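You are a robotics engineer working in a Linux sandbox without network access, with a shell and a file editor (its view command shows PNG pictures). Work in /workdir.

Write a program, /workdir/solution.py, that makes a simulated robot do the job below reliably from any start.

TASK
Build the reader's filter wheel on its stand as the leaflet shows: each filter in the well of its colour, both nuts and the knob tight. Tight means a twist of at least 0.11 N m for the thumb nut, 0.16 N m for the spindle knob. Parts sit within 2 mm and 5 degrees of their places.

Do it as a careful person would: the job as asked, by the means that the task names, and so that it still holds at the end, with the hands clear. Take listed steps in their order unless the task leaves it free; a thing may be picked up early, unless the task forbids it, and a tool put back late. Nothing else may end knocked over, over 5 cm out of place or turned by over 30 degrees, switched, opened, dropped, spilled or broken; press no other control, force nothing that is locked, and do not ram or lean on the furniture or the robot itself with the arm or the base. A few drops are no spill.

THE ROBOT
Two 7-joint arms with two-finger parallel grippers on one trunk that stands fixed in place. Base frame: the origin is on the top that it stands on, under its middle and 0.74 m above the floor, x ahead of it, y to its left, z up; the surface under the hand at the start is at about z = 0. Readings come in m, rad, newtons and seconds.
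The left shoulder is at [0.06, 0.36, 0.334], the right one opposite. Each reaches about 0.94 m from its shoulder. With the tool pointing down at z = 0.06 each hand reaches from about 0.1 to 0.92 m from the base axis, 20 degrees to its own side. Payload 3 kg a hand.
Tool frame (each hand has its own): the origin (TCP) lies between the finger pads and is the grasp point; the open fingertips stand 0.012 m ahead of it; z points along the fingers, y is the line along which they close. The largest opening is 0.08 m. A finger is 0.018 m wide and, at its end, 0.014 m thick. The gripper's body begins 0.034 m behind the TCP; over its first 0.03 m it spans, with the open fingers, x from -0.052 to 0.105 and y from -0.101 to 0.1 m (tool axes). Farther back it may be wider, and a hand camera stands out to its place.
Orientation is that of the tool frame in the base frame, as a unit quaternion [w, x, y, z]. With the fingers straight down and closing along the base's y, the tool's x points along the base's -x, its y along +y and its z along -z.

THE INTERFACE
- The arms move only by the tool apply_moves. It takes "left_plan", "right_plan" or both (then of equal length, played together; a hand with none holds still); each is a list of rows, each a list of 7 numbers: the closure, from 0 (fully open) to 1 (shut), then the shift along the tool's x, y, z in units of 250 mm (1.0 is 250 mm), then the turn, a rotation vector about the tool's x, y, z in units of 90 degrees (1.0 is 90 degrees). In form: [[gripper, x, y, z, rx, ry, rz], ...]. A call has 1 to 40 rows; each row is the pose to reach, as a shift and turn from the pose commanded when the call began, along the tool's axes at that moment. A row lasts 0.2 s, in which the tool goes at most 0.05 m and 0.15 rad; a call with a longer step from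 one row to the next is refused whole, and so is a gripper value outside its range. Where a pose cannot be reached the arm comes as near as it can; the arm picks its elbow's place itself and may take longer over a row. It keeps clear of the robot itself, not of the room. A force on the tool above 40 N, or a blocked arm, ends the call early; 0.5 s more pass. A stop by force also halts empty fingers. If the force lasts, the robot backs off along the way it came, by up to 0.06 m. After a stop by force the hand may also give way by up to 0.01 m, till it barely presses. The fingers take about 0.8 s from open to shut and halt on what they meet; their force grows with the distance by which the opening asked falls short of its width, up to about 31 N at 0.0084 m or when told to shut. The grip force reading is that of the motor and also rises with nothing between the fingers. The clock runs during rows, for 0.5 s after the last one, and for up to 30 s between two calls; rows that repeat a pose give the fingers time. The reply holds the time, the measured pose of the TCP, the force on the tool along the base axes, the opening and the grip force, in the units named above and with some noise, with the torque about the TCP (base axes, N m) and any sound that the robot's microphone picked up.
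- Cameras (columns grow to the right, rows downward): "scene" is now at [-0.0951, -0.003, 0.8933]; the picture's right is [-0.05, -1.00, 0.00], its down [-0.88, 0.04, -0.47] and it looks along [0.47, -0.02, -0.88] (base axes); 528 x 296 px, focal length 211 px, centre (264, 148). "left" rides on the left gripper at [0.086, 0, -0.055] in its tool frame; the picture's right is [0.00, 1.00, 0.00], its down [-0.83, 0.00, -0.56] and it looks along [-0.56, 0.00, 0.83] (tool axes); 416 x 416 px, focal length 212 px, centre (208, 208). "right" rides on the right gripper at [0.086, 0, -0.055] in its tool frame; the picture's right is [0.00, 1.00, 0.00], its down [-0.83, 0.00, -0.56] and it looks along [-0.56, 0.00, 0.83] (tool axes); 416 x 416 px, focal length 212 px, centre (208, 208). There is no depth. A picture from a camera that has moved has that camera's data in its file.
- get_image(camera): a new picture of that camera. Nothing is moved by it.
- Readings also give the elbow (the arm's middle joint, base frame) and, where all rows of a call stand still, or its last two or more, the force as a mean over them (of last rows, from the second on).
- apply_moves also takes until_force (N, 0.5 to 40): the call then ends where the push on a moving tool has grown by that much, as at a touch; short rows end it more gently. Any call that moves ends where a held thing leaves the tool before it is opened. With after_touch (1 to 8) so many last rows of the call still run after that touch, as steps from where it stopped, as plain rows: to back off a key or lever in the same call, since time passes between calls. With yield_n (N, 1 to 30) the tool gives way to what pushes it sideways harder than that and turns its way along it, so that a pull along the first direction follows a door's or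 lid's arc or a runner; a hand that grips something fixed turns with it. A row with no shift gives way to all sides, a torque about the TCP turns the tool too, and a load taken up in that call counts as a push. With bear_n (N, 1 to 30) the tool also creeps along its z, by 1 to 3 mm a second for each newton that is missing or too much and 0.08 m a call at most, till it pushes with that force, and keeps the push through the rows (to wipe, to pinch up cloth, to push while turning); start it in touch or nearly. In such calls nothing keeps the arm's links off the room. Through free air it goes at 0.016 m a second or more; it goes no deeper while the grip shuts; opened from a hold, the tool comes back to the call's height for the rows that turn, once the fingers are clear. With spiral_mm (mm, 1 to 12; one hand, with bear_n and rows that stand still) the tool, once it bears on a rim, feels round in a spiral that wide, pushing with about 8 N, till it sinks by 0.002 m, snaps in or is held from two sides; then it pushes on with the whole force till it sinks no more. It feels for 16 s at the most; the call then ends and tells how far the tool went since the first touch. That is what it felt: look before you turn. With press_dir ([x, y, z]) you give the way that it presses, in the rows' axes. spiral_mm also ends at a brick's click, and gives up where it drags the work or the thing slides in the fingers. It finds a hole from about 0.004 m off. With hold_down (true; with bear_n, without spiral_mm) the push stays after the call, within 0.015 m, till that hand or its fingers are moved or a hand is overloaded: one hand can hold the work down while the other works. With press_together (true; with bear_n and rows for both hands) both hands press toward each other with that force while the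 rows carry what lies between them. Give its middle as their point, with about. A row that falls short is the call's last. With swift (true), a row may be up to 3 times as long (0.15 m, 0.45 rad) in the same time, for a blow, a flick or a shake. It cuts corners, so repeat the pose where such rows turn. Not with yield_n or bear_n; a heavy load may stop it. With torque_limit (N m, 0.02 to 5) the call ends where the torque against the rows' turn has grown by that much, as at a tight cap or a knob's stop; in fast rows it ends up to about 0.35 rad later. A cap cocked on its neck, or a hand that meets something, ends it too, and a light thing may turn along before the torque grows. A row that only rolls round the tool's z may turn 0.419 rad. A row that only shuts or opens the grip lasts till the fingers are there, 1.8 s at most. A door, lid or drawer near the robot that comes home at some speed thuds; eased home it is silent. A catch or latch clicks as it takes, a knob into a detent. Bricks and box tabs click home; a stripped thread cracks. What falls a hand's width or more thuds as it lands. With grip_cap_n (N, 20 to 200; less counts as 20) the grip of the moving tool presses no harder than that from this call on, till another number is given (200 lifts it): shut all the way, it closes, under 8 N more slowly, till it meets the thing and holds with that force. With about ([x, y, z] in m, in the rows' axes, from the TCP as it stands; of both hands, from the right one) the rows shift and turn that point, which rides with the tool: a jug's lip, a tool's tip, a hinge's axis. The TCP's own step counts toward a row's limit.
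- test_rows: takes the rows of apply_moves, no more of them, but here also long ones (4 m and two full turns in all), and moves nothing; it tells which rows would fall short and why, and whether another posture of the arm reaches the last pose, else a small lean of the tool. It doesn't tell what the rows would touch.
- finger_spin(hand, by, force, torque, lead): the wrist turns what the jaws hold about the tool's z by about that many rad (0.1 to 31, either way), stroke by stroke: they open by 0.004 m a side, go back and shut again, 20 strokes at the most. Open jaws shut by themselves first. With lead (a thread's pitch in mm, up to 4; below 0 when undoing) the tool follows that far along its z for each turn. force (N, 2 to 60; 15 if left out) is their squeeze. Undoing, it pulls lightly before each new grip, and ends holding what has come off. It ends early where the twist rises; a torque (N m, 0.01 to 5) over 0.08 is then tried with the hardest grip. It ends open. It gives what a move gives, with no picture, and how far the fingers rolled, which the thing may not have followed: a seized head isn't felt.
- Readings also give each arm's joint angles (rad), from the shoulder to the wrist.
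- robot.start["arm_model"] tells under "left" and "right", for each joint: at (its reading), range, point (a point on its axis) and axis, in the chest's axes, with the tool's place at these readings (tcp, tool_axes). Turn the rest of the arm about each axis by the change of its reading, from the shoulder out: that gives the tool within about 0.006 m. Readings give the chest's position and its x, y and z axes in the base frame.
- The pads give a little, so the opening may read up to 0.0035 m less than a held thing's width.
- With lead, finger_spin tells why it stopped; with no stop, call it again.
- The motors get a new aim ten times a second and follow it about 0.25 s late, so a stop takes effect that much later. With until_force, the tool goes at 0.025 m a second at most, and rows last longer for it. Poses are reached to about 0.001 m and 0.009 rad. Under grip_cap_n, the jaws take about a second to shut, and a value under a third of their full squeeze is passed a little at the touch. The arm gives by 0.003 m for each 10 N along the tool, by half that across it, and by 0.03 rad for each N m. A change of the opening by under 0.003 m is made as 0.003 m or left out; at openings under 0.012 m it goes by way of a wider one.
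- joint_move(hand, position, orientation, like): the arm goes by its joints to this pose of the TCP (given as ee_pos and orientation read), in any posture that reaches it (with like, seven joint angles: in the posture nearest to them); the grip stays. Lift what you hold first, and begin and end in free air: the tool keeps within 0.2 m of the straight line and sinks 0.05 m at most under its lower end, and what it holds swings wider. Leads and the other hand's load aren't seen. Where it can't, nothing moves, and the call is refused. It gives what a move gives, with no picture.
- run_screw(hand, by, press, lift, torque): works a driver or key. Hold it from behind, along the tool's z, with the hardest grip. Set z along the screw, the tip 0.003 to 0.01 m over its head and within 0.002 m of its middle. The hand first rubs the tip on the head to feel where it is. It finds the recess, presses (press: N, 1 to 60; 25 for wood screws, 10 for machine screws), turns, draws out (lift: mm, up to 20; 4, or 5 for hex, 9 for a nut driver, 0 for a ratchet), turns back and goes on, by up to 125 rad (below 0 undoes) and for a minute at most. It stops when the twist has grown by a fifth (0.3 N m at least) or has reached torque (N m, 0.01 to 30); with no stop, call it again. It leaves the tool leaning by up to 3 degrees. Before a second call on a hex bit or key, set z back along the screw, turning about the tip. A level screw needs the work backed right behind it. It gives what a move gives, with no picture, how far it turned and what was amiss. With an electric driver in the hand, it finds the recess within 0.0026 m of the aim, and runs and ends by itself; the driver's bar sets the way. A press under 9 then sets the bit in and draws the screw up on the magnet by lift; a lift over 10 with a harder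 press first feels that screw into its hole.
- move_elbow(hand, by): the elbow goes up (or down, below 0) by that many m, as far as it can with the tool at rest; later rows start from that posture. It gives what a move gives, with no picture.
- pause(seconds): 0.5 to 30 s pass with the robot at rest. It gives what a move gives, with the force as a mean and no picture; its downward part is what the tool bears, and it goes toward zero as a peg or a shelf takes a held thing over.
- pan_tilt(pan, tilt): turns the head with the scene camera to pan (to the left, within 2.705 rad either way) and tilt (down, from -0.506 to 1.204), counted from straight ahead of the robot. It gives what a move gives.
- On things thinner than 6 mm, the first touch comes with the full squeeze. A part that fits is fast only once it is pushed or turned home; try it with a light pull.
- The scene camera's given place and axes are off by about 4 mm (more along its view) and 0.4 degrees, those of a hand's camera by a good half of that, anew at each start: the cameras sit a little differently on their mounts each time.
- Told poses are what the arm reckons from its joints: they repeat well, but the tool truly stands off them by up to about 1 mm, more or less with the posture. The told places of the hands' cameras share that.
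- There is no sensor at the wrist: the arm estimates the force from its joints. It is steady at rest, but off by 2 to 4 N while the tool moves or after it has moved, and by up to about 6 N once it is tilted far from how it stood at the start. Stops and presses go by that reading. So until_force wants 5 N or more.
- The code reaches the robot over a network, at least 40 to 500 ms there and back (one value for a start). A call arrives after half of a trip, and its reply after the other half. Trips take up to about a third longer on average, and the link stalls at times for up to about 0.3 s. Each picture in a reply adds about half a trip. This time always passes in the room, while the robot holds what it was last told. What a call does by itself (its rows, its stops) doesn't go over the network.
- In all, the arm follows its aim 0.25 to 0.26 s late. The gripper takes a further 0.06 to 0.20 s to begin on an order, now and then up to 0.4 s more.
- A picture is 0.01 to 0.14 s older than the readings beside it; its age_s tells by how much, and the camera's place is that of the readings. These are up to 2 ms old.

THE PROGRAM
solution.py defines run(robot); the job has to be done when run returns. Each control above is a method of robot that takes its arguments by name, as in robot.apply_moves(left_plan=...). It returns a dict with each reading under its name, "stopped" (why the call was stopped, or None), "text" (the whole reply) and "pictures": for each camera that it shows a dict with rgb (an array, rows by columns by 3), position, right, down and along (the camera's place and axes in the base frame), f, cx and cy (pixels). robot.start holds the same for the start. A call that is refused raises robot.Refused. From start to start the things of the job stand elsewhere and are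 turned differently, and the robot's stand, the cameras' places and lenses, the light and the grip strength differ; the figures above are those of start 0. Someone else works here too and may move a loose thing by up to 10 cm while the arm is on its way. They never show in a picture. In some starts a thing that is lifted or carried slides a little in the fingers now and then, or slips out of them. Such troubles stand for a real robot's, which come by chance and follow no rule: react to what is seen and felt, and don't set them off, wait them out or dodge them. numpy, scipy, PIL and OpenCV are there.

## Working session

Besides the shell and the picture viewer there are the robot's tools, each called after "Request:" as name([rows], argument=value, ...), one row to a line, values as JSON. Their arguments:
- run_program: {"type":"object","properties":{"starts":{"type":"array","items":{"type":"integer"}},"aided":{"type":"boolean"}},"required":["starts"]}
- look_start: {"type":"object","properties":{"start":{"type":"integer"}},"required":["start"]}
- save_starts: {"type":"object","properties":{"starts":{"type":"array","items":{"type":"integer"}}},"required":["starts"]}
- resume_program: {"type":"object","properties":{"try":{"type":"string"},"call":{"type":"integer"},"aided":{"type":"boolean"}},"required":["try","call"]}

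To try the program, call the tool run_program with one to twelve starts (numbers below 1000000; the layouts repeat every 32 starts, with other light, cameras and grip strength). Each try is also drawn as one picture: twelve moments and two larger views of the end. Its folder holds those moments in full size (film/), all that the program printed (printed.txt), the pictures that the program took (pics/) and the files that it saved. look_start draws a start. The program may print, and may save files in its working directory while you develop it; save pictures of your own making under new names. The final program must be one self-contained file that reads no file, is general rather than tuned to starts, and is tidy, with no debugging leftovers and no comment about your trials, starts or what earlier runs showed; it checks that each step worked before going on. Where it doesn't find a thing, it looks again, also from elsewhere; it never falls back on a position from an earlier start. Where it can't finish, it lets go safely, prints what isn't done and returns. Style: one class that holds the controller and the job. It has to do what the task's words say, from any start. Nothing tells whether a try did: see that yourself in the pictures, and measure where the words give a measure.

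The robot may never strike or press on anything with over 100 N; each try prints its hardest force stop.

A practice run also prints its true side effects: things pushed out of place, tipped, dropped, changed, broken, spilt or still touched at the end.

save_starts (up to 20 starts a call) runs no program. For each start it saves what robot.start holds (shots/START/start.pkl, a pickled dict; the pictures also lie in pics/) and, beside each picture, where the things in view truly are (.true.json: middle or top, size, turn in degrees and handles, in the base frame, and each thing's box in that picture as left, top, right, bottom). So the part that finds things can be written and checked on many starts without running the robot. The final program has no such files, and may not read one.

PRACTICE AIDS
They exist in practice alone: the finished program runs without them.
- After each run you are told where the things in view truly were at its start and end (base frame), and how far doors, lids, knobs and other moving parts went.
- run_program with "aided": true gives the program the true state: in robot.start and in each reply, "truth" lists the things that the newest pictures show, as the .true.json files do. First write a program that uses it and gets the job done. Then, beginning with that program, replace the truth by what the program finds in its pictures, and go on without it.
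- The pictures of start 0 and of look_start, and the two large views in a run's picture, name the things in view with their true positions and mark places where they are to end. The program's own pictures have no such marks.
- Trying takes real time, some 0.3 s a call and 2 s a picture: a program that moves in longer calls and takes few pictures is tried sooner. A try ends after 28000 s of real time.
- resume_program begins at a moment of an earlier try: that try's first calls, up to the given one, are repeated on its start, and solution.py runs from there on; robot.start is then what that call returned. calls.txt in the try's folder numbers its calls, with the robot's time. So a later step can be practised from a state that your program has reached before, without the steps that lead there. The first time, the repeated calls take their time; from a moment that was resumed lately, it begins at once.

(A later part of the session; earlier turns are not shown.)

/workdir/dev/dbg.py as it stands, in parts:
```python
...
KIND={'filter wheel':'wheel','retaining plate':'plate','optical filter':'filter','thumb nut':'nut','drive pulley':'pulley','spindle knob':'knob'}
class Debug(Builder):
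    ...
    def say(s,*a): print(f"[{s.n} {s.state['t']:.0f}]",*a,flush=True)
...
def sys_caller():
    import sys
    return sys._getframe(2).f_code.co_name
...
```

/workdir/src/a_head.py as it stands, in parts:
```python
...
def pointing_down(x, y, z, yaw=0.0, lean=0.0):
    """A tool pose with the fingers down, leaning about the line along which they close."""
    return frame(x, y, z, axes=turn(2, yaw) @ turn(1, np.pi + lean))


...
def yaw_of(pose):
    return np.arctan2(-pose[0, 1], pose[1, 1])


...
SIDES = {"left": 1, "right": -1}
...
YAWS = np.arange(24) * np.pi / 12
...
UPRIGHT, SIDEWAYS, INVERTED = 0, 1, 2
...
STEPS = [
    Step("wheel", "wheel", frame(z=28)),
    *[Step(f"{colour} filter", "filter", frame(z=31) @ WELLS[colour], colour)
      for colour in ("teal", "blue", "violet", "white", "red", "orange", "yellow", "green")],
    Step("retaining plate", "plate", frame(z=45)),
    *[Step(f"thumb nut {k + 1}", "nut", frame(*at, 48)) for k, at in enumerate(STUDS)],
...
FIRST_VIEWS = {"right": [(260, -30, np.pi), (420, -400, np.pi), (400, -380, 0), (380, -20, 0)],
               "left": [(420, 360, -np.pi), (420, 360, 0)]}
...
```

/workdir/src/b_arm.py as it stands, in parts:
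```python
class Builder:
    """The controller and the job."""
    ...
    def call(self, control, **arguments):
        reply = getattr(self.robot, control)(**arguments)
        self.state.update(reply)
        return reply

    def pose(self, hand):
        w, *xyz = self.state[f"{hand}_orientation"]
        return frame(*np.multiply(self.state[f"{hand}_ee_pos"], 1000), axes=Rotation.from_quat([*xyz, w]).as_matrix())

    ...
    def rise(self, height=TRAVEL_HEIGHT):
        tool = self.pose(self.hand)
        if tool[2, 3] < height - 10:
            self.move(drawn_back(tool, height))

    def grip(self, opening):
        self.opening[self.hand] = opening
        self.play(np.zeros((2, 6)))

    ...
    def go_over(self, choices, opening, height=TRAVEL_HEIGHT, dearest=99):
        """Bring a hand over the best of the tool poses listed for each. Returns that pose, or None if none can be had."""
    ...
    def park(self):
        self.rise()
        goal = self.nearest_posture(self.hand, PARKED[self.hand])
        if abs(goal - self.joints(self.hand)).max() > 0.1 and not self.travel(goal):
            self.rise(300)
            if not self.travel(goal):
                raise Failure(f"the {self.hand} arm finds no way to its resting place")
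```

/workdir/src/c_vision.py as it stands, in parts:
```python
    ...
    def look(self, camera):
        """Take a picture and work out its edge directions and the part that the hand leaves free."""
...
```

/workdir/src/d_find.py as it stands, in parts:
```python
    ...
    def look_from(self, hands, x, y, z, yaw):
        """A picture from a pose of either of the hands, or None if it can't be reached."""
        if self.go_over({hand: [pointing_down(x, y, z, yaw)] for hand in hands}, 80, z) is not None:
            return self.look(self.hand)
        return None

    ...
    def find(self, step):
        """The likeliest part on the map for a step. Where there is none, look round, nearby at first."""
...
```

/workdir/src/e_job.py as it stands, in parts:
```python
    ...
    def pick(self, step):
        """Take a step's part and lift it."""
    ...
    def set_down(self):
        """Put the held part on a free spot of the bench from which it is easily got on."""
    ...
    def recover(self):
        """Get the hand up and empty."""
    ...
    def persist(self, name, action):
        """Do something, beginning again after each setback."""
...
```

```bash
cd /workdir && cat src/e_job.py
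```

```text
    # ---------------------------------------------------------------- handling

    def grips(self, step, tip):
        """For each hand the tool poses, in the frame of a part's place, that get it to its seat or a turn nearer to upright."""
        part, seat = PARTS[step.kind], self.assembly() @ step.seat
        if tip != UPRIGHT:
            sides = YAWS if tip == INVERTED else (0,) if INVERTED in flat_tips(step.kind) else (0, np.pi)
            return dict.fromkeys(SIDES, [tipping_grip(part, tip, side, LEANS[k]) for side in sides for k in (0, -1)])
        tools = [pointing_down(0, 0, part.grip, yaw) for yaw in YAWS]
        grips = {}
        for hand in SIDES:
            ways = self.rank(hand, [seat @ tool for tool in tools], part.width + 4, dearest=AWKWARD + 5)
            yaws = np.array([yaw_of(inv(seat) @ way.tool) for way in ways])
            grips[hand] = [tool for tool in tools if (abs(wrap(yaws - yaw_of(tool), 2 * np.pi / part.ways)) < 0.01).any()]
        return grips

    def reach_for(self, step, thing):
        """Bring a hand over a part. Returns the tool's pose for the grip, and whether that grip gets the part on."""
        part, pose = PARTS[step.kind], thing.pose
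        opening = part.width + (14 if pose[2, 3] < 20 else 6)
        sides = (0, np.pi) if thing.tip == SIDEWAYS else YAWS
        low = part.grip + 1 if step.kind in DISCS else max(17.5, part.radius * (thing.tip == SIDEWAYS))
        upright = [pointing_down(0, 0, low if thing.tip else part.grip, yaw) for yaw in sides]
        tiers = [(self.grips(step, thing.tip), opening, 99 if thing.tip else AWKWARD)]
        # A hand that cannot come nearer takes the part farther out on its fingertips, or sweeps it in with one of them.
        for offset, aside in ((3, 0), (7, 0), (10, 0), (6, 38 - part.width / 2), (10, 38 - part.width / 2)):
            tools = [slanting(side, offset, low, lean) @ frame(y=y)
                     for side in sides for lean in LEANS if abs(lean) > offset / 20 for y in {aside, -aside}]
            tiers.append((dict.fromkeys(SIDES, upright + tools), 80 if aside else opening, 99))
        for tier, (grips, opening, dearest) in enumerate(tiers):
            tool = self.go_over({hand: [pose @ tool for tool in grips[hand]] for hand in SIDES}, opening, dearest=dearest)
            if tool is not None:
                self.opening[self.hand] = opening
                return tool, tier == 0
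        raise Setback("no hand gets at it")

    def close_in(self, step, thing, tool):
        """Go down to a part, looking again on the way in case it has been moved. Returns the last sighting."""
        kinds = [kind for kind in PARTS if (kind in DISCS) == (step.kind in DISCS)]
        forms = {(step.kind, tip) for tip in (*flat_tips(step.kind), thing.tip)} | {(kind, UPRIGHT) for kind in kinds}
        for stage, height in enumerate((TRAVEL_HEIGHT, tool[2, 3] + 24, tool[2, 3])):
            if stage == 1:
                self.move(drawn_back(tool, height))
            elif stage == 2:
                self.feel(tool, stride=5)
                forms = {form for form in forms if form[0] == step.kind}
            view = self.look(self.hand)
            if self.is_hidden(view, thing.pose, TRUNK):
                continue
            seen = self.sight(view, sorted(forms), thing.pose, turn_known=stage > 0)
            if seen.score < 0.35 or gap(seen.pose, thing.pose) > (3 if stage == 2 else 7):
                self.scan(view)
                raise Setback("it is not where it was")
            seen.tint = max(seen.tint, thing.tint, key=abs)
            if seen.kind != step.kind or step.colour not in (None, colour_of(seen.tint)):
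                self.note(seen)
                raise Setback("from nearby it is another part")
            swing = difference(thing.pose, seen.pose)[5] if seen.tip == SIDEWAYS else 0
            if INVERTED not in flat_tips(step.kind):
                swing = wrap(swing, np.pi)
            if seen.tip != thing.tip or abs(swing) > 0.3:
                self.note(seen)
                raise Setback("it lies another way than it seemed")
            tool = frame(*seen.pose[:2, 3], yaw=swing) @ frame(*-thing.pose[:2, 3]) @ tool
            thing = seen
            if stage == 0:
                self.scan(view)
                self.forget(thing)
                if clearance(placed_balls(tool[None], hand_balls(self.opening[self.hand])), self.obstacles()) < 0.5:
                    self.note(thing)
                    raise Setback("something is in the way")
        if abs(self.pose(self.hand)[2, 3] - tool[2, 3]) > 2:
            self.note(thing)
            raise Setback("the fingers met something")
        return thing

    def pick(self, step):
        """Take a step's part and lift it."""
        thing, part = self.find(step), PARTS[step.kind]
        self.forget(thing)
        tool, suited = self.reach_for(step, thing)
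        thing = self.close_in(step, thing, tool)
        grasp, tip, opening = inv(self.pose(self.hand)) @ thing.pose, thing.tip, self.opening[self.hand]
        grasp[1, 3] = 0
        self.grip(0)
        if abs(self.width(self.hand) - part.width + 1) > 2.5:
            self.grip(opening)
            raise Setback("the fingers did not get it")
        if part.pitch and tip == UPRIGHT and thing.pose[2, 3] > 20:
            self.unscrew(part)
        if tip != UPRIGHT and suited:
            tip -= 1
            grasp = inv(tipping_grip(part, tip, np.pi, LEANS[0 if tool[2, 0] > 0 else -1]))
        self.held = SimpleNamespace(step=step, kind=step.kind, tip=tip, tint=thing.tint, grasp=grasp)
        self.rise()

    def carry_over(self, places):
        """Bring the held part over one of some poses. Returns that pose, or None."""
        tools = [place @ inv(self.held.grasp) for place in places]
        tool = self.go_over({self.hand: tools}, PARTS[self.held.kind].width + 4)
        return None if tool is None else tool @ self.held.grasp

    def release(self):
        """Let go of the held part and go up. Returns a sighting of where it was left."""
        held, self.held = self.held, None
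        pose = self.pose(self.hand) @ held.grasp
        self.grip(PARTS[held.kind].width + 4.5)
        self.rise()
        return SimpleNamespace(kind=held.kind, tip=held.tip, pose=frame(*pose[:3, 3], yaw_of(pose)), tint=held.tint, trust=1)

    def set_down(self):
        """Put the held part on a free spot of the bench from which it is easily got on."""
        part, tip = PARTS[self.held.kind], self.held.tip
        grips = self.grips(self.held.step, tip)

        def is_handy(place):
            return any(self.rank(hand, [place @ tool for tool in tools], part.width + 14, dearest=EASY + 8 * bool(tip))
                       for hand, tools in grips.items())

        spots = np.array([(x, y, 10, part.radius) for x in range(180, 540, 30) for y in range(-480, 481, 30)])
        free = clearance(spots[:, None], self.obstacles())
        cost = norm(spots[:, :2] - self.pose(self.hand)[:2, 3], axis=1) + 10 * np.maximum(35 - free, 0)
        for x, y, *_ in spots[free > 8][cost[free > 8].argsort()]:
            places = [frame(x, y, 0, yaw) for yaw in YAWS[::2]]
            places = list(filter(is_handy, places)) if tip == SIDEWAYS else places * is_handy(places[0])
            spot = self.carry_over(places)
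            if spot is not None:
                tool = spot @ inv(self.held.grasp)
                self.move(drawn_back(tool, tool[2, 3] + 20))
                self.feel(tool)
                thing = self.release()
                thing.pose[2, 3] = 0
                self.note(thing)
                return
        raise Failure("there is no free spot to put the part down")

    # ---------------------------------------------------------------- assembling

    def assembly(self):
        return self.stands[self.hand] @ frame(yaw=self.wheel_play)

    def measure_assembly(self, view, screens):
        """The assembly's pose as this picture shows it, past some cylinders that hide it."""
        pose = self.assembly()
        shape = self.fitted(frame()) if self.done else SHAPES["stand"]
        shape = shape._replace(solids=shape.solids + SPINDLE * bool(self.done), screens=moved(screens, inv(pose)))
        return self.fit([view], shape, pose, (0.3, 0.3, 0, 0, 0, 0.01 if self.done else 0.001))

    def measure_grasp(self, view):
        """The held part's pose in the tool's frame as the picture shows it; it must not have slid."""
        kind, expected = self.held.kind, view.tool @ self.held.grasp
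        leeway = (2, 2, 1, 0.02, 0.02, 0.03) if kind in DISCS else (2, 2, 0, 0, 0, 0)
        pose = self.fit([view], SHAPES[kind], expected, leeway, reach=4)
        slide = difference(expected, pose)
        if self.match(view, SHAPES[kind], pose)[0] < 0.35 or norm(slide[:3]) > 3 or norm(slide[3:5]) > 0.03:
            raise Setback("it has slid in the fingers")
        return inv(view.tool) @ pose

    def insert(self, tool):
        """Lower the held part until the tool is at its pose, feeling for the way in where it catches."""
        wiggle = np.outer(np.sin(np.arange(1, 25) * np.pi / 6) * np.linspace(0.02, 0.06, 24), (0, 0, 0, 0, 0, 1))
        self.feel(frame(z=-0.5) @ tool)
        for changes, options in 2 * [(np.zeros((3, 6)), {"spiral_mm": 3}), (wiggle, {})]:
            if self.pose(self.hand)[2, 3] < tool[2, 3] + 1.2:
                return
            self.play(changes, bear_n=8, **options)
            here = self.pose(self.hand)
            self.feel(frame(z=tool[2, 3] - here[2, 3] - 0.5) @ here)
        if self.pose(self.hand)[2, 3] > tool[2, 3] + 1.2:
            raise Setback("it does not go in")

    def screw_home(self, part):
        """Run the held part down its thread with long strokes of the wrist, then tighten it."""
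        hand, sign = self.hand, SIGNS[self.hand][6]
        first, last = (LOWEST[6] + 0.35, HIGHEST[6] - 0.35)[::int(sign)]

        def roll(angle):
            count = int(abs(angle) / 0.4) + 1
            return np.outer(np.arange(1, count + 1) / count, (0, 0, 0, 0, 0, angle))

        rest, bottom = (THREAD_TURNS - 0.3) * 2 * np.pi, self.pose(hand)[2, 3] - THREAD_TURNS * part.pitch
        while True:
            angle = min(rest, max(sign * (last - self.joints(hand)[6]), 0.1))
            rest -= angle
            lead = (0, 0, part.pitch * angle / (2 * np.pi), 0, 0, 0)
            if self.play(np.vstack([lead, roll(angle) + lead]), torque_limit=0.4) or rest < 0.1:
                break
            back = roll(-min(rest + 2.5, abs(self.joints(hand)[6] - first)))
            self.play(np.vstack([np.zeros(6), back, back[-1]]), [part.width + 8] * (len(back) + 1) + [0])
        return self.tighten(part, bottom)

    def tighten(self, part, bottom):
        """Turn on until a fresh grip meets the twist at once. Past the bottom, where fingers slip, ask for less."""
        slips = 0
        for _ in range(9):
            past = self.pose(self.hand)[2, 3] < bottom - 0.5
            reply = self.call("finger_spin", hand=self.hand, by=8, force=30, lead=0.01 if past else part.pitch,
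                              torque=part.torque * (1.13 if slips > 1 else 1.3))
            if "rose to the torque" not in reply["text"]:
                slips += past
            elif float(reply["fingers rolled"]) < 0.3:
                return True
        return False

    def unscrew(self, part):
        """Take a part that has gone on badly off its thread again."""
        for _ in range(3):
            self.call("finger_spin", hand=self.hand, by=-20, force=30, lead=-part.pitch)
            if self.width(self.hand) < part.width + 2:
                return
        raise Failure("it does not come off its thread again")

    def check_seat(self, step, thing):
        """Look whether the part that was let go sits in its place; if not, it counts as loose again."""
        view = self.look(self.hand)
        shape = SHAPES[step.kind]
        if step.kind == "wheel":
            assembly = frame(z=-28) @ self.fit([view], shape, self.assembly() @ step.seat, (0.3, 0.3, 0, 0, 0, 0.03))
        else:
            assembly = self.measure_assembly(view, moved(shape.solids, thing.pose))
        seat = assembly @ step.seat
        shape = shape._replace(screens=self.fitted(inv(step.seat)).solids)
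        heights = np.arange(-2, 20, 0.5)
        scores = self.match(view, shape, seat, np.outer(heights, (0, 0, 1)))
        if scores.max() < 0.3:
            self.scan(view)
            raise Setback("it is not in its place")
        if heights[scores.argmax()] > 1.5:
            thing.pose = frame(z=heights[scores.argmax()]) @ seat
            self.note(thing)
            raise Setback("it sits too high")
        self.wheel_play = difference(self.stands[self.hand], assembly)[5]

    def mount(self, step):
        """Put the held part in its seat."""
        part = PARTS[step.kind]
        if self.held.tip != UPRIGHT or self.held.grasp[2, 2] > -0.997:
            raise Setback("it has to be taken again with an upright hand")
        start = frame(z=part.pitch * THREAD_TURNS) @ step.seat
        seat = self.carry_over([self.assembly() @ start @ frame(yaw=yaw) for yaw in YAWS[::len(YAWS) // part.ways]])
        if seat is None:
            raise Setback("the hand does not get it to its seat")
        above = frame(z=part.entry + 6 - start[2, 3])
        self.move(above @ seat @ inv(self.held.grasp))
        view = self.look(self.hand)
        self.held.grasp = self.measure_grasp(view)
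        screens = moved(SHAPES[step.kind].solids, view.tool @ self.held.grasp)
        tool = self.measure_assembly(view, screens) @ inv(self.assembly()) @ seat @ inv(self.held.grasp)
        self.move(frame(z=-3) @ above @ tool)
        self.insert(tool)
        fast = not part.pitch or self.screw_home(part)
        thing = self.release()
        self.check_seat(step, thing)
        if not fast:
            self.note(thing)
            raise Setback("it does not get tight")

    # ---------------------------------------------------------------- the job

    def recover(self):
        """Get the hand up and empty."""
        try:
            self.rise()
            if self.held:
                self.set_down()
        except Setback as setback:
            print(f"Making way: {setback}.")

    def persist(self, name, action):
        """Do something, beginning again after each setback."""
        for self.attempt in range(ATTEMPTS):
            try:
                return action()
            except Setback as setback:
                print(f"{name}: {setback}; trying again.")
                self.recover()
        raise Failure(f"{name} failed {ATTEMPTS} times")

    def prepare(self):
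        for self.hand in SIDES:
            self.rise(370)
        for self.hand in sorted(SIDES, key=lambda hand: SIDES[hand] * self.pose(hand)[1, 3]):
            self.park()
        self.survey(pan=0.25 * (0, 1, -1)[self.attempt % 3])

    def assemble(self, step):
        if not self.held:
            self.pick(step)
        self.mount(step)
        self.done.append(step)

    def build(self):
        try:
            self.persist("survey", self.prepare)
            for step in STEPS:
                self.persist(step.name, lambda: self.assemble(step))
            print("The filter wheel is built.")
        except (Failure, self.robot.Refused) as failure:
            print(f"Stopped: {failure}. Not done: {', '.join(step.name for step in STEPS[len(self.done):])}.")
        try:
            self.recover()
            self.park()
        except (Setback, Failure, self.robot.Refused) as failure:
            print(f"The {self.hand} hand is not parked: {failure}.")


def run(robot):
    Builder(robot).build()
```

```bash
cd /workdir && cat dev/dbg.py dev/mk.py dev/ed.py dev/off2.py dev/sh.py dev/lg.sh; ls runs; cat dev/probe_common.py
```

```text
import pickle, time
np.set_printoptions(precision=2, suppress=True, linewidth=170)
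KIND={'filter wheel':'wheel','retaining plate':'plate','optical filter':'filter','thumb nut':'nut','drive pulley':'pulley','spindle knob':'knob'}
class Debug(Builder):
    def __init__(s, robot):
        super().__init__(robot); s.shots=[]; s.n=0; s.tag=''; s.file=open('shots.pkl','wb')
    def say(s,*a): print(f"[{s.n} {s.state['t']:.0f}]",*a,flush=True)
    def call(s, control, **k):
        try: r=super().call(control, **k)
        except s.robot.Refused as e: s.say('REFUSED',control,s.joints(s.hand),[np.round(b,2) for a,b in k.items() if a in('like','position')],e); raise
        s.n+=1; h=s.hand
        if control=='get_image': s.raw=r['pictures'][k['camera']]
        if control=='joint_move':
            e=s.joints(h)-k['like']
            if abs(e).max()>.4: s.say('   posture off',e)
        if control=='test_rows' and 'fall short' in r['text']: s.say('   test',s.pose(h)[:3,3],f'yaw {yaw_of(s.pose(h)):.2f}',s.joints(h),s.joints(OTHER[h]),r['text'][:170])
        opts={a:b for a,b in k.items() if 'plan' not in a}
        if control=='finger_spin' or control=='apply_moves' and (opts or r['stopped']) or control=='joint_move' and r['stopped']:
            s.say('    ',control,opts,s.pose(h)[:3,3],'F',r[h+'_force'],'T',r[h+'_wrist_torque'][2],'w',r[h+'_grip_width'],r.get('fingers rolled',''),'|',r['stopped'] or '', r['text'][:200].split('\n')[0] if 'spiral_mm' in opts else '')
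        if 'microphone' in r.get('text','') or r.get('sound'): s.say('   sound',[l for l in r['text'].split('\n') if 'microphone' in l or 'sound' in l])
        return r
    def look(s,camera):
        v=super().look(camera); p=dict(s.raw); p['rgb']=cv2.imencode('.png',np.asarray(p['rgb']))[1]
        p.update(cam=camera,n=s.n,name=sys_caller(),tag=s.tag,truth=s.state.get('truth'),state={k:x for k,x in s.state.items() if k not in('pictures','truth','arm_model','text')},
                 memory=pickle.dumps({k:getattr(s,k) for k in ('opening','hand','mounts','balance','stands','wheel_play','room','floors','loose')}|{'held':s.held and SimpleNamespace(**vars(s.held)|{'step':None})}),done=len(s.done))
        pickle.dump(p,s.file); s.file.flush(); return v
    def assemble(s,step):
        s.tag=step.name; s.say('==',step.name); return super().assemble(step)
    def survey(s,pan):
        super().survey(pan); s.say('stands',[(S[:2,3],round(yaw_of(S),4)) for S in s.stands.values()],[difference(np.eye(4),m)*[1,1,1,1e3,1e3,1e3] for m in s.mounts.values()][1:])
        s.say('map',*[f"{colour_of(t.tint) if t.kind=='filter' else t.kind}({t.pose[0,3]:.0f},{t.pose[1,3]:.0f}):{t.score:.2f}" for t in s.loose])
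    def reach_for(s,*a):
        tool,ok=super().reach_for(*a); s.say('  reach',s.hand,tool[:3,3],f'yaw {yaw_of(tool):.2f} lean {np.arcsin(tool[2,0]):.2f} tip {a[1].tip} {ok} op {s.opening[s.hand]}',s.joints(s.hand)); return tool,ok
    def sight(s,view,*a,**k):
        t=super().sight(view,*a,**k)
        if sys_caller()=='close_in': s.say('    sight',t.kind,t.tip,colour_of(t.tint),f'{abs(t.tint):.2f}/{np.degrees(np.angle(t.tint)):.0f}',t.pose[:2,3],f'yaw {np.degrees(yaw_of(t.pose)):.1f} score {t.score:.2f}','tcp',view.tool[:3,3])
        return t
    def measure_grasp(s,view):
        e=view.tool@s.held.grasp; S=SHAPES[s.held.kind]; d=s.held.kind in DISCS
        out=[]
        for lee in ((2,2,0,0,0,.03*d),(2,2,2,.05,.05,.03*d)):
            p=s.fit([view],S,e,lee,reach=4); D=difference(e,p); R=s.held.grasp[:3,:3]; out+=[R@D[:3],np.degrees(R@D[3:]),round(float(s.match(view,S,p)[0]),2)]
        s.say('    grasp',s.held.grasp[:3,3],'w',s.width(s.hand),*out)
        return super().measure_grasp(view)
    def measure_assembly(s,view,screens):
        p=super().measure_assembly(view,screens); s.say('    assembly',difference(s.stands[s.hand],p)[[0,1,5]]*[1,1,57.3]); return p
    def insert(s,tool):
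        s.say('    insert',tool[:3,3],'now',difference(tool,s.pose(s.hand))*[1,1,1,1e3,1e3,1e3])
        super().insert(tool)
    def match(s,view,shape,pose,shifts=((0,0,0),),blur=0.0):
        r=super().match(view,shape,pose,shifts,blur)
        if sys_caller()=='check_seat': s.say('    seat',np.asarray(shifts)[r.argmax()],round(float(r.max()),2))
        return r
def sys_caller():
    import sys
    return sys._getframe(2).f_code.co_name
def run(robot):
    Debug(robot).build()
import sys
src=''.join(open(f'/workdir/src/{n}.py').read() for n in ('a_head','b_arm','c_vision','d_find','e_job'))
if __name__=='__main__':
    for extra in sys.argv[1:]: src+='\n\n'+open(f'/workdir/dev/{extra}.py').read()
    compile(src,'solution.py','exec'); open('/workdir/solution.py','w').write(src); print(len(src.splitlines()),'lines')
def sub(f,a,b):
    s=open(f).read(); assert s.count(a)==1,(f,a,s.count(a)); open(f,'w').write(s.replace(a,b))
A,B,C,D,E=[f'src/{n}.py' for n in ('a_head','b_arm','c_vision','d_find','e_job')]
import sys,pickle,glob,time; sys.path.insert(0,'/workdir'); sys.path.insert(0,'/workdir/dev')
import mk; exec(mk.src)
from tl import sheet
import tl
np.set_printoptions(precision=2,suppress=True,linewidth=170)
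def pics(r): return pickle.load(open(f'runs/{r}/pics.pkl','rb'))
def overlay(s,v,items,sc=3,crop=True,gain=1.5,mask=False):
    im=np.clip(v.rgb*gain,0,255)
    if mask: im[v.free==0]+=(40,0,0)
    im=cv2.resize(np.clip(im,0,255).astype(np.uint8),None,fx=sc,fy=sc,interpolation=cv2.INTER_CUBIC); U=[]
    for shape,pose in items:
        uv=(s.edges_at(v,shape,pose)[1]+0.5)*sc-0.5; U.append(uv)
        for u in uv:
            if abs(u).max()<9999: cv2.circle(im,(int(round(u[0])),int(round(u[1]))),1,(0,255,0),-1)
    if crop:
        U=np.vstack(U); a=np.maximum(U.min(0)-25,0).astype(int); b=(U.max(0)+25).astype(int); im=im[a[1]:b[1],a[0]:b[0]]
    return im[::-1,::-1] if v.camera!='scene' else im
def alltruth(P):
    out={}
    for p in P:
        for t in p['truth'] or []: out[(t['name'],round(t['centre'][0],2),round(t['centre'][1],2))]=t
    return list(out.values())
STARTS=(1,2,3,4,5,6,7,8,9,11,13,14)
KIND={'filter wheel':'wheel','retaining plate':'plate','optical filter':'filter','thumb nut':'nut','drive pulley':'pulley','spindle knob':'knob'}
class Fake:
    """Kinematic stand-in for the robot."""
    class Refused(Exception): pass
    def __init__(s): s.start={}; s.log=[]; [s.set(h,Builder.nearest_posture(h,PARKED[h]),s.start) for h in SIDES]
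    def set(s,h,q,d,w=80):
        T=forward(h,q)[0][0]; x=Rotation.from_matrix(T[:3,:3]).as_quat()
        d.update({h+'_joint angles':list(q),h+'_ee_pos':T[:3,3]/1000,h+'_orientation':[x[3],*x[:3]],h+'_grip_width':w/1000,'stopped':None,'text':''}); return d
    def joint_move(s,hand,position,orientation,like): s.log.append((hand,np.array(position)*1000,np.array(like))); return s.set(hand,np.array(like),{})
    def test_rows(s,**k): return {'text':'ok'}
    def pan_tilt(s,**k): return {}
    def get_image(s,camera): return {'pictures':{camera:s.p}}
class Off(Builder):
    def __init__(s,P=None): super().__init__(Fake()); s.P=P
    def load(s,p):
        s.robot.p=p; h=p['cam']
        if h in SIDES:
            x=Rotation.from_matrix(p['pose'][1]).as_quat(); s.state.update({h+'_ee_pos':p['pose'][0],h+'_orientation':[x[3],*x[:3]],h+'_grip_width':p.get('width',80)/1000})
        v=Builder.look(s,h); v.truth=p.get('truth'); v.name=p['name']; return v
    def look(s,c): return s.load(s.P[0])
    def look_from(s,hands,x,y,z,yaw):
        k=[i for i,p in enumerate(s.P) if p['cam']==hands[0] and p['name']==('survey' if z==220 else 'stand')]
        if not k: return None
        return s.load(s.P.pop(k[0]))
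def shots(r):
    f=open(f'runs/{r}/shots.pkl','rb'); out=[]
    while True:
        try: out.append(pickle.load(f))
        except Exception: return out
def replay(p):
    s=Off(); s.__dict__.update(pickle.loads(p['memory'])); s.state.update(p['state']); s.done=STEPS[:p['done']]
    s.robot.p=dict(p,rgb=cv2.imdecode(p['rgb'],-1)); v=Builder.look(s,p['cam']); v.truth=p['truth']; v.name=p['name']; return s,v
def box(x0,x1,y0,y1,z0,z1):
    L=[]
    for z in (z0,z1): L+=[(x0,y0,z,x1,y0,z),(x1,y0,z,x1,y1,z),(x1,y1,z,x0,y1,z),(x0,y1,z,x0,y0,z)]
    return L+[(x,y,z0,x,y,z1) for x in (x0,x1) for y in (y0,y1)]
exec(open('dev/off2.py').read())
# sh.py run n0 n1 [gain]
r,a,b=sys.argv[1],int(sys.argv[2]),int(sys.argv[3]); g=float(sys.argv[4]) if len(sys.argv)>4 else 1.5
P=[p for p in shots(r) if a<=p['n']<=b][:12]; ims=[]
for p in P:
    im=np.clip(cv2.imdecode(p['rgb'],-1)[...,::-1]*g,0,255).astype(np.uint8); im=cv2.resize(im,(500,500))
    cv2.putText(im,f"{p['n']} {p['name']} {p['tag']}",(5,490),0,.6,(0,255,255)); ims.append(im)
while len(ims)%3: ims.append(ims[0]*0)
cv2.imwrite('v/sh.png',np.vstack([np.hstack(ims[i:i+3]) for i in range(0,len(ims),3)]))
for p in P: print(p['n'],[(t['name'][-6:],(np.array(t['centre'])*1000).round().tolist()) for t in p['truth'] or [] if (len(sys.argv)>5 and sys.argv[5] in t['name'])])
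#!/bin/bash
sed -e 's/stopped in row \([0-9]*\) ([a-z]* hand): the force on the tool changed.*/TOUCH\1/' -e 's/stopped in row \([0-9]*\) ([a-z]* hand): the torque grew.*/TORQUE\1/' -e 's/; the commanded pose.*//' -e 's/apply_moves //' -e 's/  */ /g' -e "s/'until_force': 15/uf/" -e 's/00000000000[0-9]*//' -e 's/99999999999[0-9]*//' runs/$1/printed.txt | cut -c1-${2:-200}
002_start1
003_start0
004_start0
005_start0
006_start0
007_start0
008_start0
009_start0
010_start0
011_start0
012_start1
012_start11
012_start13
012_start14
012_start2
012_start3
012_start4
012_start5
012_start6
012_start7
012_start8
012_start9
013_start0
014_start0
015_start0
015_start13
015_start3
015_start7
016_start0
016_start13
016_start3
016_start7
017_start14
017_start4
017_start5
017_start6
018_start0
018_start6
019_start1
019_start2
019_start37
019_start38
np.set_printoptions(precision=2,suppress=True,linewidth=170)
def quat(R):
    q=Rot.from_matrix(R).as_quat(); return [float(q[3]),*map(float,q[:3])]
def jm(b,h,p,yaw,q=None):
    p=np.array(p,float)
    if q is None: q=posture(h,p,yaw)[2]
    try: b.last=b.r.joint_move(hand=h,position=[float(x) for x in p],orientation=quat(Rz(yaw)@DOWN),like=[float(x) for x in q])
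    except b.r.Refused as e: print('REFUSED',h,p,yaw,q,e); raise
    return True
def err(b,h,p,R):
    P,Q=b.pose(h); return np.r_[(P-p)*1000,Rot.from_matrix(Q@R.T).as_rotvec()*1000]
def play(b,h,rows,**kw):
    b.last=b.r.apply_moves(**{h+'_plan':[[float(x) for x in r] for r in rows]},**kw); return b.last
def grip(b,h,w,**kw):
    b.g[h]=1-w/0.08; play(b,h,[[b.g[h],0,0,0,0,0,0]]*2,**kw); print('   grip',w,b.last[h+'_grip_width'],b.last[h+'_gripper_force'])
def settle(b,h,p,R,n=3,up=0.006):
    for k in range(n+1):
        e=err(b,h,p,R); print('   settle',k,e)
        if k==n or (np.hypot(*e[:2])<0.15 and abs(e[3:]).max()<2): break
        r=np.array(b.rows(h,p,R)[-1])
        play(b,h,[r-np.r_[0,0,0,up*f/0.25,0,0,0] for f in (1,1,0.66,0.33,0)])
def say(b,h,s):
    print(s,'t',b.last['t'],b.pose(h)[0]*1000,'F',b.last[h+'_force'],'T',b.last[h+'_wrist_torque'],'w',b.last[h+'_grip_width'],'|',b.last['stopped'])
def tr(b,h,names):
    rep=b.r.get_image(camera=h); pic=rep['pictures'][h]
    b.pics.append(dict(pic,name=str(names),cam=h,truth=rep.get('truth'),pose=b.pose(h))); pickle.dump(b.pics,open('pics.pkl','wb'))
    for t in rep.get('truth') or []:
        if any(n in t['name'] for n in names) and np.hypot(t['centre'][0]-b.pose(h)[0][0],t['centre'][1]-b.pose(h)[0][1])<0.1: print('     truth',t['name'],t['centre'],t['yaw'],t['tilt'])
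S=np.array([0.3295,-0.055,0]); Z=np.array([0,0,1.])
```

```bash
cd /workdir && ls start0/pics shots | head -60; cat dev/u2.py; cat dev/u1.py
```

```text
shots:
0
1
10
11
12
13
14
15
2
3
4
5
6
7
8
9

start0/pics:
000_left.json
000_left.png
000_right.json
000_right.png
000_scene.json
000_scene.png
exec(open('dev/off2.py').read())
import os
def layout(st):
    T=tl.truth(st)
    if os.path.exists(f'runs/012_start{st}'): T=alltruth(pics(f'012_start{st}'))
    return T
def setup(st):
    T=layout(st); s=Off(); g=lambda n:[t for t in T if t['name']==n][0]; c=lambda n:np.array(g(n)['centre'])*1000
    S=frame(*c('filter holder')[:2]+(25,225),0,np.pi); s.stands={h:S for h in SIDES}
    s.furnish(S,frame(*c('leaflet')[:2],0,np.radians(g('leaflet')['yaw']+90))@frame(-92.5),frame(*c('filter holder')[:2]),5)
    s.loose=[SimpleNamespace(kind=KIND[t['name']],pose=frame(*np.array(t['centre'][:2])*1000,0,np.radians(t['yaw']-90)),tint=0j,trust=1) for t in T if t['name'] in KIND]
    return s
def simulate(s,verbose=True):
    bad=0
    s.check_hold=lambda:None; s.play=lambda *a,**k:None
    for step in STEPS:
        th=[t for t in s.loose if t.kind==step.kind]
        if not th: print('   none',step.name); s.done.append(step); continue
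        th=th[0]; op=PARTS[th.kind].width+14
        for rnd in range(4):
            s.loose=[t for t in s.loose if t is not th]; n=len(s.robot.log); t1=time.time()
            try: tool=s.reach_for(step,th.pose,op)
            except Setback as e: print('  FAIL',step.name,th.pose[:2,3],e); bad+=1; break
            q=s.joints(s.hand); lean=np.arccos(min(1,-tool[2,2])); n1=len(s.robot.log)
            cl=clearance(placed_balls(tool[None],hand_balls(op)),s.obstacles())[0]
            s.held=SimpleNamespace(step=step,kind=th.kind,grasp=inv(tool)@th.pose,tint=0j)
            seat=None if lean>.01 else s.carry_over(s.assembly()@frame(z=PARTS[th.kind].pitch*6)@step.seat,PARTS[th.kind].ways)
            head=('   ' if rnd==0 else '     again ')+f'{step.name} {th.pose[:2,3].round()} {s.hand} yaw {yaw_of(tool):.2f} lean {lean:.2f} cl {cl:.1f} {q} moves {n1-n}'
            if seat is None:
                try: s.set_down()
                except Failure as e: print('  FAILDOWN',head,e); bad+=1; break
                th=s.loose[-1]
                if verbose: print(head,len(s.robot.log)-n1,'down at',th.pose[:2,3].round(),s.joints(s.hand),f'{time.time()-t1:.1f}s')
                continue
            t2=seat@inv(s.held.grasp); cl2=clearance(placed_balls(t2[None],hand_balls(PARTS[th.kind].width+4)),s.obstacles())[0]
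            q2=s.joints(s.hand)
            if verbose and (twist(q)>2 or twist(q2)>2 or n1-n>3 or len(s.robot.log)-n1>2 or cl<6): print(head,len(s.robot.log)-n1,f'rel {np.degrees(wrap(yaw_of(t2)-yaw_of(s.assembly()@step.seat),np.pi)):.0f} cl {cl2:.1f}',q2)
            break
        else: print('  LOOP',step.name); bad+=1
        s.held=None; s.done.append(step)
    return bad
if __name__=='__main__':
  for st in map(int,sys.argv[1:]):
    if not any(t['name']=='filter holder' for t in layout(st)): continue
    s=setup(st); t0=time.time(); print('start',st,s.stands['left'][:2,3]); simulate(s)
    print('   ',round(time.time()-t0,1),'s',len(s.robot.log),'moves',''.join(l[0][0] for l in s.robot.log))
exec(open('dev/off2.py').read())
rng=np.random.default_rng(0)
for h in SIDES:
    for k in range(200):
        T=pointing_down(*rng.uniform((100,-500,10),(600,500,300)),rng.uniform(-3,3),rng.uniform(-.4,.4)); J=inverse(h,T); ok=slack(J)>0
        if ok.any(): assert abs(forward(h,J[ok])[0]-T).max()<1e-5
st=tl.load(0)
for h in SIDES: print(forward(h,np.array(st[h+'_joint angles']))[0][0][:3,3],st[h+'_ee_pos'],Builder.nearest_posture(h,PARKED[h]))
for st in STARTS:
    P=pics(f'012_start{st}'); T=alltruth(P); s=Off(P); t0=time.time(); s.survey(0); t1=time.time()-t0
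    T=[t for t in T if t['name'] in KIND]; used=set(); out=[]
    for t in sorted(s.loose,key=lambda t:t.kind):
        d=[np.hypot(*(np.array(u['centre'][:2])*1000-t.pose[:2,3])) for u in T]; j=int(np.argmin(d))
        if d[j]<10 and KIND[T[j]['name']]==t.kind:
            used.add(j); out.append(f"{colour_of(t.tint) if t.kind=='filter' else t.kind}:{t.score:.2f}/{d[j]:.0f}"+(f"/y{np.degrees(wrap(yaw_of(t.pose)-np.radians(T[j]['yaw']))):.0f}" if t.kind in DISCS else ''))
        else: print('     FALSE',t.kind,colour_of(t.tint),t.pose[:3,3].round(),round(t.score,2),round(t.trust,2),round(d[j]),T[j]['name'])
    print(st,f'{t1:.1f}s',*out)
    for j,u in enumerate(T):
        if j not in used: print('     MISSED',u['name'],u['centre'])
```

View /workdir/start0/pics/000_scene.png

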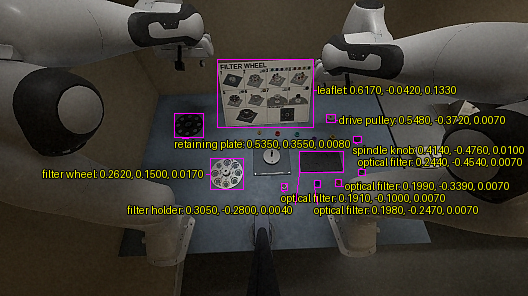

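```bash
cd /workdir && bash dev/lg.sh 019_start2 170 | tail -90 | head -70; ls runs/019_start2
```

```text
[242 332] seat [-0. -0. -0.5] 0.77
[242 332] == retaining plate
[244 335] reach left [473.16 414.63 17.5 ] yaw -1.32 lean 0.00 [ 0.07 0.02 -0.2 2.68 0.02 0.45 -1.47]
[245 335] sight plate white 0.00/0 [473.58 414.28] yaw 59.6 score 0.83 tcp [473. 415.1 130.5]
[247 338] sight plate white 0.00/0 [473.54 414.36] yaw 59.6 score 0.66 tcp [473.3 414.7 42.3]
[248 340] {uf} [474.2 414.2 17.6] F [2.2, -0.9, 0.2] T 0.17 w 0.062 | 
[249 340] sight plate white 0.00/0 [473.5 414.18] yaw 59.7 score 0.59 tcp [474.2 414.2 17.6]
[255 347] grasp [ 0.2 0. 17.6] w 46.1 [-0.88 -0.85 -0. ] [ 0. -0. 0.07] 0.75 [-0.77 -0.86 -0.25] [0.04 0.02 0.1 ] 0.76
[255 347] assembly [-0.25 -0.29 -0.33]
[256 348] insert [329.78 45.28 62.35] now [ 0.74 0.36 -21.25 -1.37 2.39 2.32]
[257 350] {uf} [330. 44.6 62.5] F [2.1, 0.0, 0.4] T 0.14 w 0.0462 | 
[260 353] assembly [-0.15 -0.01 -0.28]
[260 353] seat [0. 0. 1.] 0.72
[260 353] == thumb nut 1
[263 358] reach right [ 484.22 -393.44 16.5 ] yaw -0.52 lean 0.00 [-0.11 0.04 0.03 2.65 -0. 0.46 0.45]
[264 358] sight nut white 0.00/0 [ 485.48 -393.63] yaw -0.0 score 0.93 tcp [ 484.3 -393.2 130.6]
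[266 360] sight nut white 0.00/0 [ 485.35 -393.22] yaw 0.0 score 0.82 tcp [ 485.6 -394. 41.9]
[267 363] {uf} [ 485.4 -393.2 15.5] F [0.9, 0.1, 3.2] T 0.16 w 0.0339 | 
[268 363] sight nut white 0.00/0 [ 485.44 -393.83] yaw 0.0 score 0.76 tcp [ 485.4 -393.2 15.5]
[274 370] grasp [-0.37 0. 15.5 ] w 19.0 [ 0.08 0.08 -0. ] [-0. 0. -0.] 0.67 [-0.04 0.14 0.36] [-0.4 1.38 -0. ] 0.7
[274 370] assembly [-0.33 -0.16 -0.07]
[275 371] insert [330.14 -17.83 68.29] now [ 0.47 0.29 -10.71 -0.14 4.38 5.44]
[276 373] {uf} [331. -17.7 68.5] F [-1.4, 0.9, 3.3] T 0.19 w 0.0189 | 
[277 374] {'torque_limit': 0.4} [331.2 -18.1 68.3] F [-0.4, 1.1, 2.7] T 0.21 w 0.0189 | 
[279 382] {'torque_limit': 0.4} [330.4 -18.1 67.2] F [0.1, -0.4, 1.8] T 0.04 w 0.0189 | 
[281 391] {'torque_limit': 0.4} [330.3 -17.6 66.6] F [0.2, 0.2, -0.2] T 0.1 w 0.0194 | 
[283 399] {'torque_limit': 0.4} [330.6 -18.1 66. ] F [0.1, 0.9, 0.7] T 0.03 w 0.0189 | 
[285 408] {'torque_limit': 0.4} [331.2 -18. 65.8] F [1.2, 0.9, 1.3] T 0.1 w 0.0194 | 
[287 415] {'torque_limit': 0.4} [331.1 -18.3 64.5] F [-0.8, -0.5, 1.1] T 0.04 w 0.0189 | 
[289 423] {'torque_limit': 0.4} [330.9 -17.8 64.6] F [0.2, 0.8, 0.3] T -0.02 w 0.0194 | 
[291 431] {'torque_limit': 0.4} [331. -17.8 63.6] F [1.3, 1.3, 0.6] T 0.01 w 0.0189 | 
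[293 438] {'torque_limit': 0.4} [330.5 -17.7 63.5] F [0.6, 1.6, 1.2] T 0.08 w 0.0194 | 
[294 453] finger_spin {'hand': 'right', 'by': 8, 'force': 30, 'lead': 0.8, 'torque': 0.143} [330.2 -18.1 63.1] F [0.7, 0.8, 0.6] T 0.04 w 0.031 1.798 | the twist at the w
[295 464] finger_spin {'hand': 'right', 'by': 8, 'force': 30, 'lead': 0.01, 'torque': 0.143} [331. -18.5 62.8] F [0.7, 1.0, 0.6] T -0.04 w 0.031 0.035 | the twist at the 
[298 466] assembly [ 0.05 0.02 -0.19]
[298 466] seat [0. 0. 1.] 0.73
[298 466] == thumb nut 2
[301 474] reach left [ 166.48 -253.99 17.5 ] yaw -1.83 lean 0.40 [ 0.76 0.41 0.56 2.34 -0.03 0.11 -0.56]
[302 474] sight nut white 0.00/0 [ 165.82 -256.7 ] yaw 0.0 score 0.89 tcp [ 178.6 -208.6 130.2]
[304 476] sight nut white 0.00/0 [ 165.73 -256.06] yaw 0.0 score 0.73 tcp [ 169.2 -243.7 41.8]
[305 479] {uf} [ 167.1 -253.1 17.6] F [1.0, -0.2, -1.3] T 0.05 w 0.0341 | 
[306 479] sight nut white 0.00/0 [ 165.62 -257.19] yaw 0.0 score 0.62 tcp [ 167.1 -253.1 17.6]
thumb nut 2: it has to be taken again with an upright hand; trying again.
[312 488] {uf} [ 180.8 -206.1 17.5] F [1.7, 0.1, -1.5] T 0.02 w 0.0194 | 
[314 491] == thumb nut 2
[316 493] reach left [ 179.72 -210.27 16.5 ] yaw -2.62 lean 0.00 [ 1.1 0.41 0.26 2.1 -0.17 0.65 -1.15]
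[317 493] sight nut white 0.00/0 [ 178.53 -208.94] yaw -0.3 score 0.89 tcp [ 179.4 -210.3 129.8]
[319 495] sight nut white 0.00/0 [ 178.64 -209.5 ] yaw -0.3 score 0.87 tcp [ 178.4 -209. 42.1]
[320 497] {uf} [ 179.2 -209.7 16.4] F [0.6, -0.2, 0.5] T 0.13 w 0.0343 | 
[321 497] sight nut white 0.00/0 [ 178.63 -209.34] yaw -0.3 score 0.91 tcp [ 179.2 -209.7 16.4]
[323 500] {} [ 178.9 -208.7 126.3] F [0.9, -0.7, -0.7] T 0.11 w 0.0 | stopped in row 4 (left hand): the held thing left the tool
thumb nut 2: it slipped out of the fingers; trying again.
[323 500] == thumb nut 2
[327 505] reach left [ 191.09 -234.09 16.5 ] yaw -2.88 lean 0.00 [ 0.93 0.5 0.44 1.99 -0.31 0.72 -1.32]
[328 505] sight nut white 0.00/0 [ 191.51 -233.98] yaw -0.0 score 0.81 tcp [ 191.2 -234.2 130.5]
[330 507] sight nut white 0.00/0 [ 192.88 -233.73] yaw -0.0 score 0.60 tcp [ 191.4 -233.7 41.1]
[331 509] {uf} [ 193. -234.4 16.9] F [1.0, 0.1, 1.0] T 0.22 w 0.0341 | 
[332 509] sight nut white 0.00/0 [ 193.7 -233.69] yaw -0.0 score 0.48 tcp [ 193. -234.4 16.9]
[338 517] grasp [ 0.72 0. 16.91] w 18.7 [-0.51 -1. -0.01] [-0. -0. -0.] 0.36 [ 0.32 -0.5 -0.81] [-1.16 -1.83 -0.05] 0.45
[338 517] assembly [-0.08 0.51 -0.23]
[339 518] insert [329.61 108.08 69.69] now [ 0.46 0.08 -10.8 1.2 2.84 -4.08]
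[340 520] {uf} [329.3 108.2 68.9] F [0.3, -0.2, -0.3] T 0.13 w 0.0187 | 
[341 522] {'torque_limit': 0.4} [329.4 107.8 68.8] F [0.9, -1.2, -1.1] T 0.05 w 0.0187 | 
[343 530] {'torque_limit': 0.4} [329.3 108.3 68.5] F [0.8, -1.1, 0.8] T 0.01 w 0.0187 | 
[345 538] {'torque_limit': 0.4} [330. 108.3 67.8] F [0.5, -1.5, -0.4] T 0.07 w 0.0187 | 
[347 546] {'torque_limit': 0.4} [329.2 107.6 67.4] F [0.3, -0.5, 1.7] T 0.19 w 0.0187 | 
[349 554] {'torque_limit': 0.4} [329.2 107.6 66.7] F [0.9, -1.0, 0.0] T 0.09 w 0.0189 | 
[351 562] {'torque_limit': 0.4} [329.1 107.9 66. ] F [-0.1, -0.6, 0.4] T 0.09 w 0.0189 | 
[353 569] {'torque_limit': 0.4} [329.1 108.2 65.5] F [0.9, -0.6, 2.4] T 0.08 w 0.0187 | 
[355 577] {'torque_limit': 0.4} [329.9 108.3 64.8] F [0.8, 0.1, 4.0] T 0.15 w 0.0187 | 
calls.txt
film
film.png
pics
printed.txt
shots.pkl
solution.py
```

```bash
cd /workdir && cat > dev/p13.py <<'EOF'
class Flip(Debug):
    pretend=None
    def sight(s,view,forms,guess,turn_known=False):
        if s.pretend is None or sys_caller()!='close_in': return Builder.sight(s,view,forms,guess,turn_known)
        t=Builder.sight(s,view,[f for f in forms if f[1]==UPRIGHT],guess,turn_known)
        s.say('    psight',t.kind,t.pose[:2,3],round(float(t.score),2)); t.tip=s.pretend; return t
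    def truth(s,tag):
        x,y=s.last_at; 
        for t in s.state.get('truth') or []:
            if np.hypot(t['centre'][0]*1000-x,t['centre'][1]*1000-y)<150 and t['name'] in KIND: s.say('   TRUTH',tag,t['name'],t['centre'],t['yaw'],t['tilt'])
    def flip(s,step):
        s.say('== flip',step.name)
        th=s.find(step); th.tip=s.pretend=INVERTED
        try: s.pick(step)
        finally: s.pretend=None
        s.say('held',s.held.tip)
        s.set_down(); th=s.loose[-1]; s.last_at=th.pose[:2,3]; s.say('down',th.pose[:2,3],np.degrees(yaw_of(th.pose)))
        s.look(s.hand); s.truth('side'); th.trust=-5
        return th
    def drop(s,step,lean):
        s.say('== drop',step.name)
        s.pick(step); s.last_at=s.pose(s.hand)[:2,3]
        x,y=s.last_at
        s.go_over({s.hand:[pointing_down(x,y,100,yaw,l) for yaw in YAWS for l in (lean,-lean)]},40,100)
        s.held=None; s.grip(70); s.call('pause',seconds=2); s.rise(200); s.look(s.hand); s.truth('drop')
    def build(s):
        s.persist("survey", s.prepare)
        mode=int(abs(s.state['t'])*0+abs(s.robot.start['left_ee_pos'][0])*1e4)%1
        import os
        jobs=[('f',10),('f',13),('f',12),('f',1),('d',11,.7),('d',2,.4),('d',3,.8),('d',4,0.1),('d',5,.6)]
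        for j in jobs:
            try:
                if j[0]=='f': s.flip(STEPS[j[1]])
                else: s.drop(STEPS[j[1]],j[2])
            except (Setback,Failure) as e:
                s.say('SETBACK',e); s.recover()
        s.tag='views'
        for x,y,yaw in FIRST_VIEWS['right']+[(220,-450,-1.6),(220,-200,1.6),(420,-200,-1.6),(420,0,1.6),(420,200,-1.6)]:
            s.look_from(SIDES,x,y,220,yaw)
        s.park(); s.say('END')
def run(robot):
    Flip(robot).build()
EOF
python3 dev/mk.py dbg p13
```

```text
1283 lines
```

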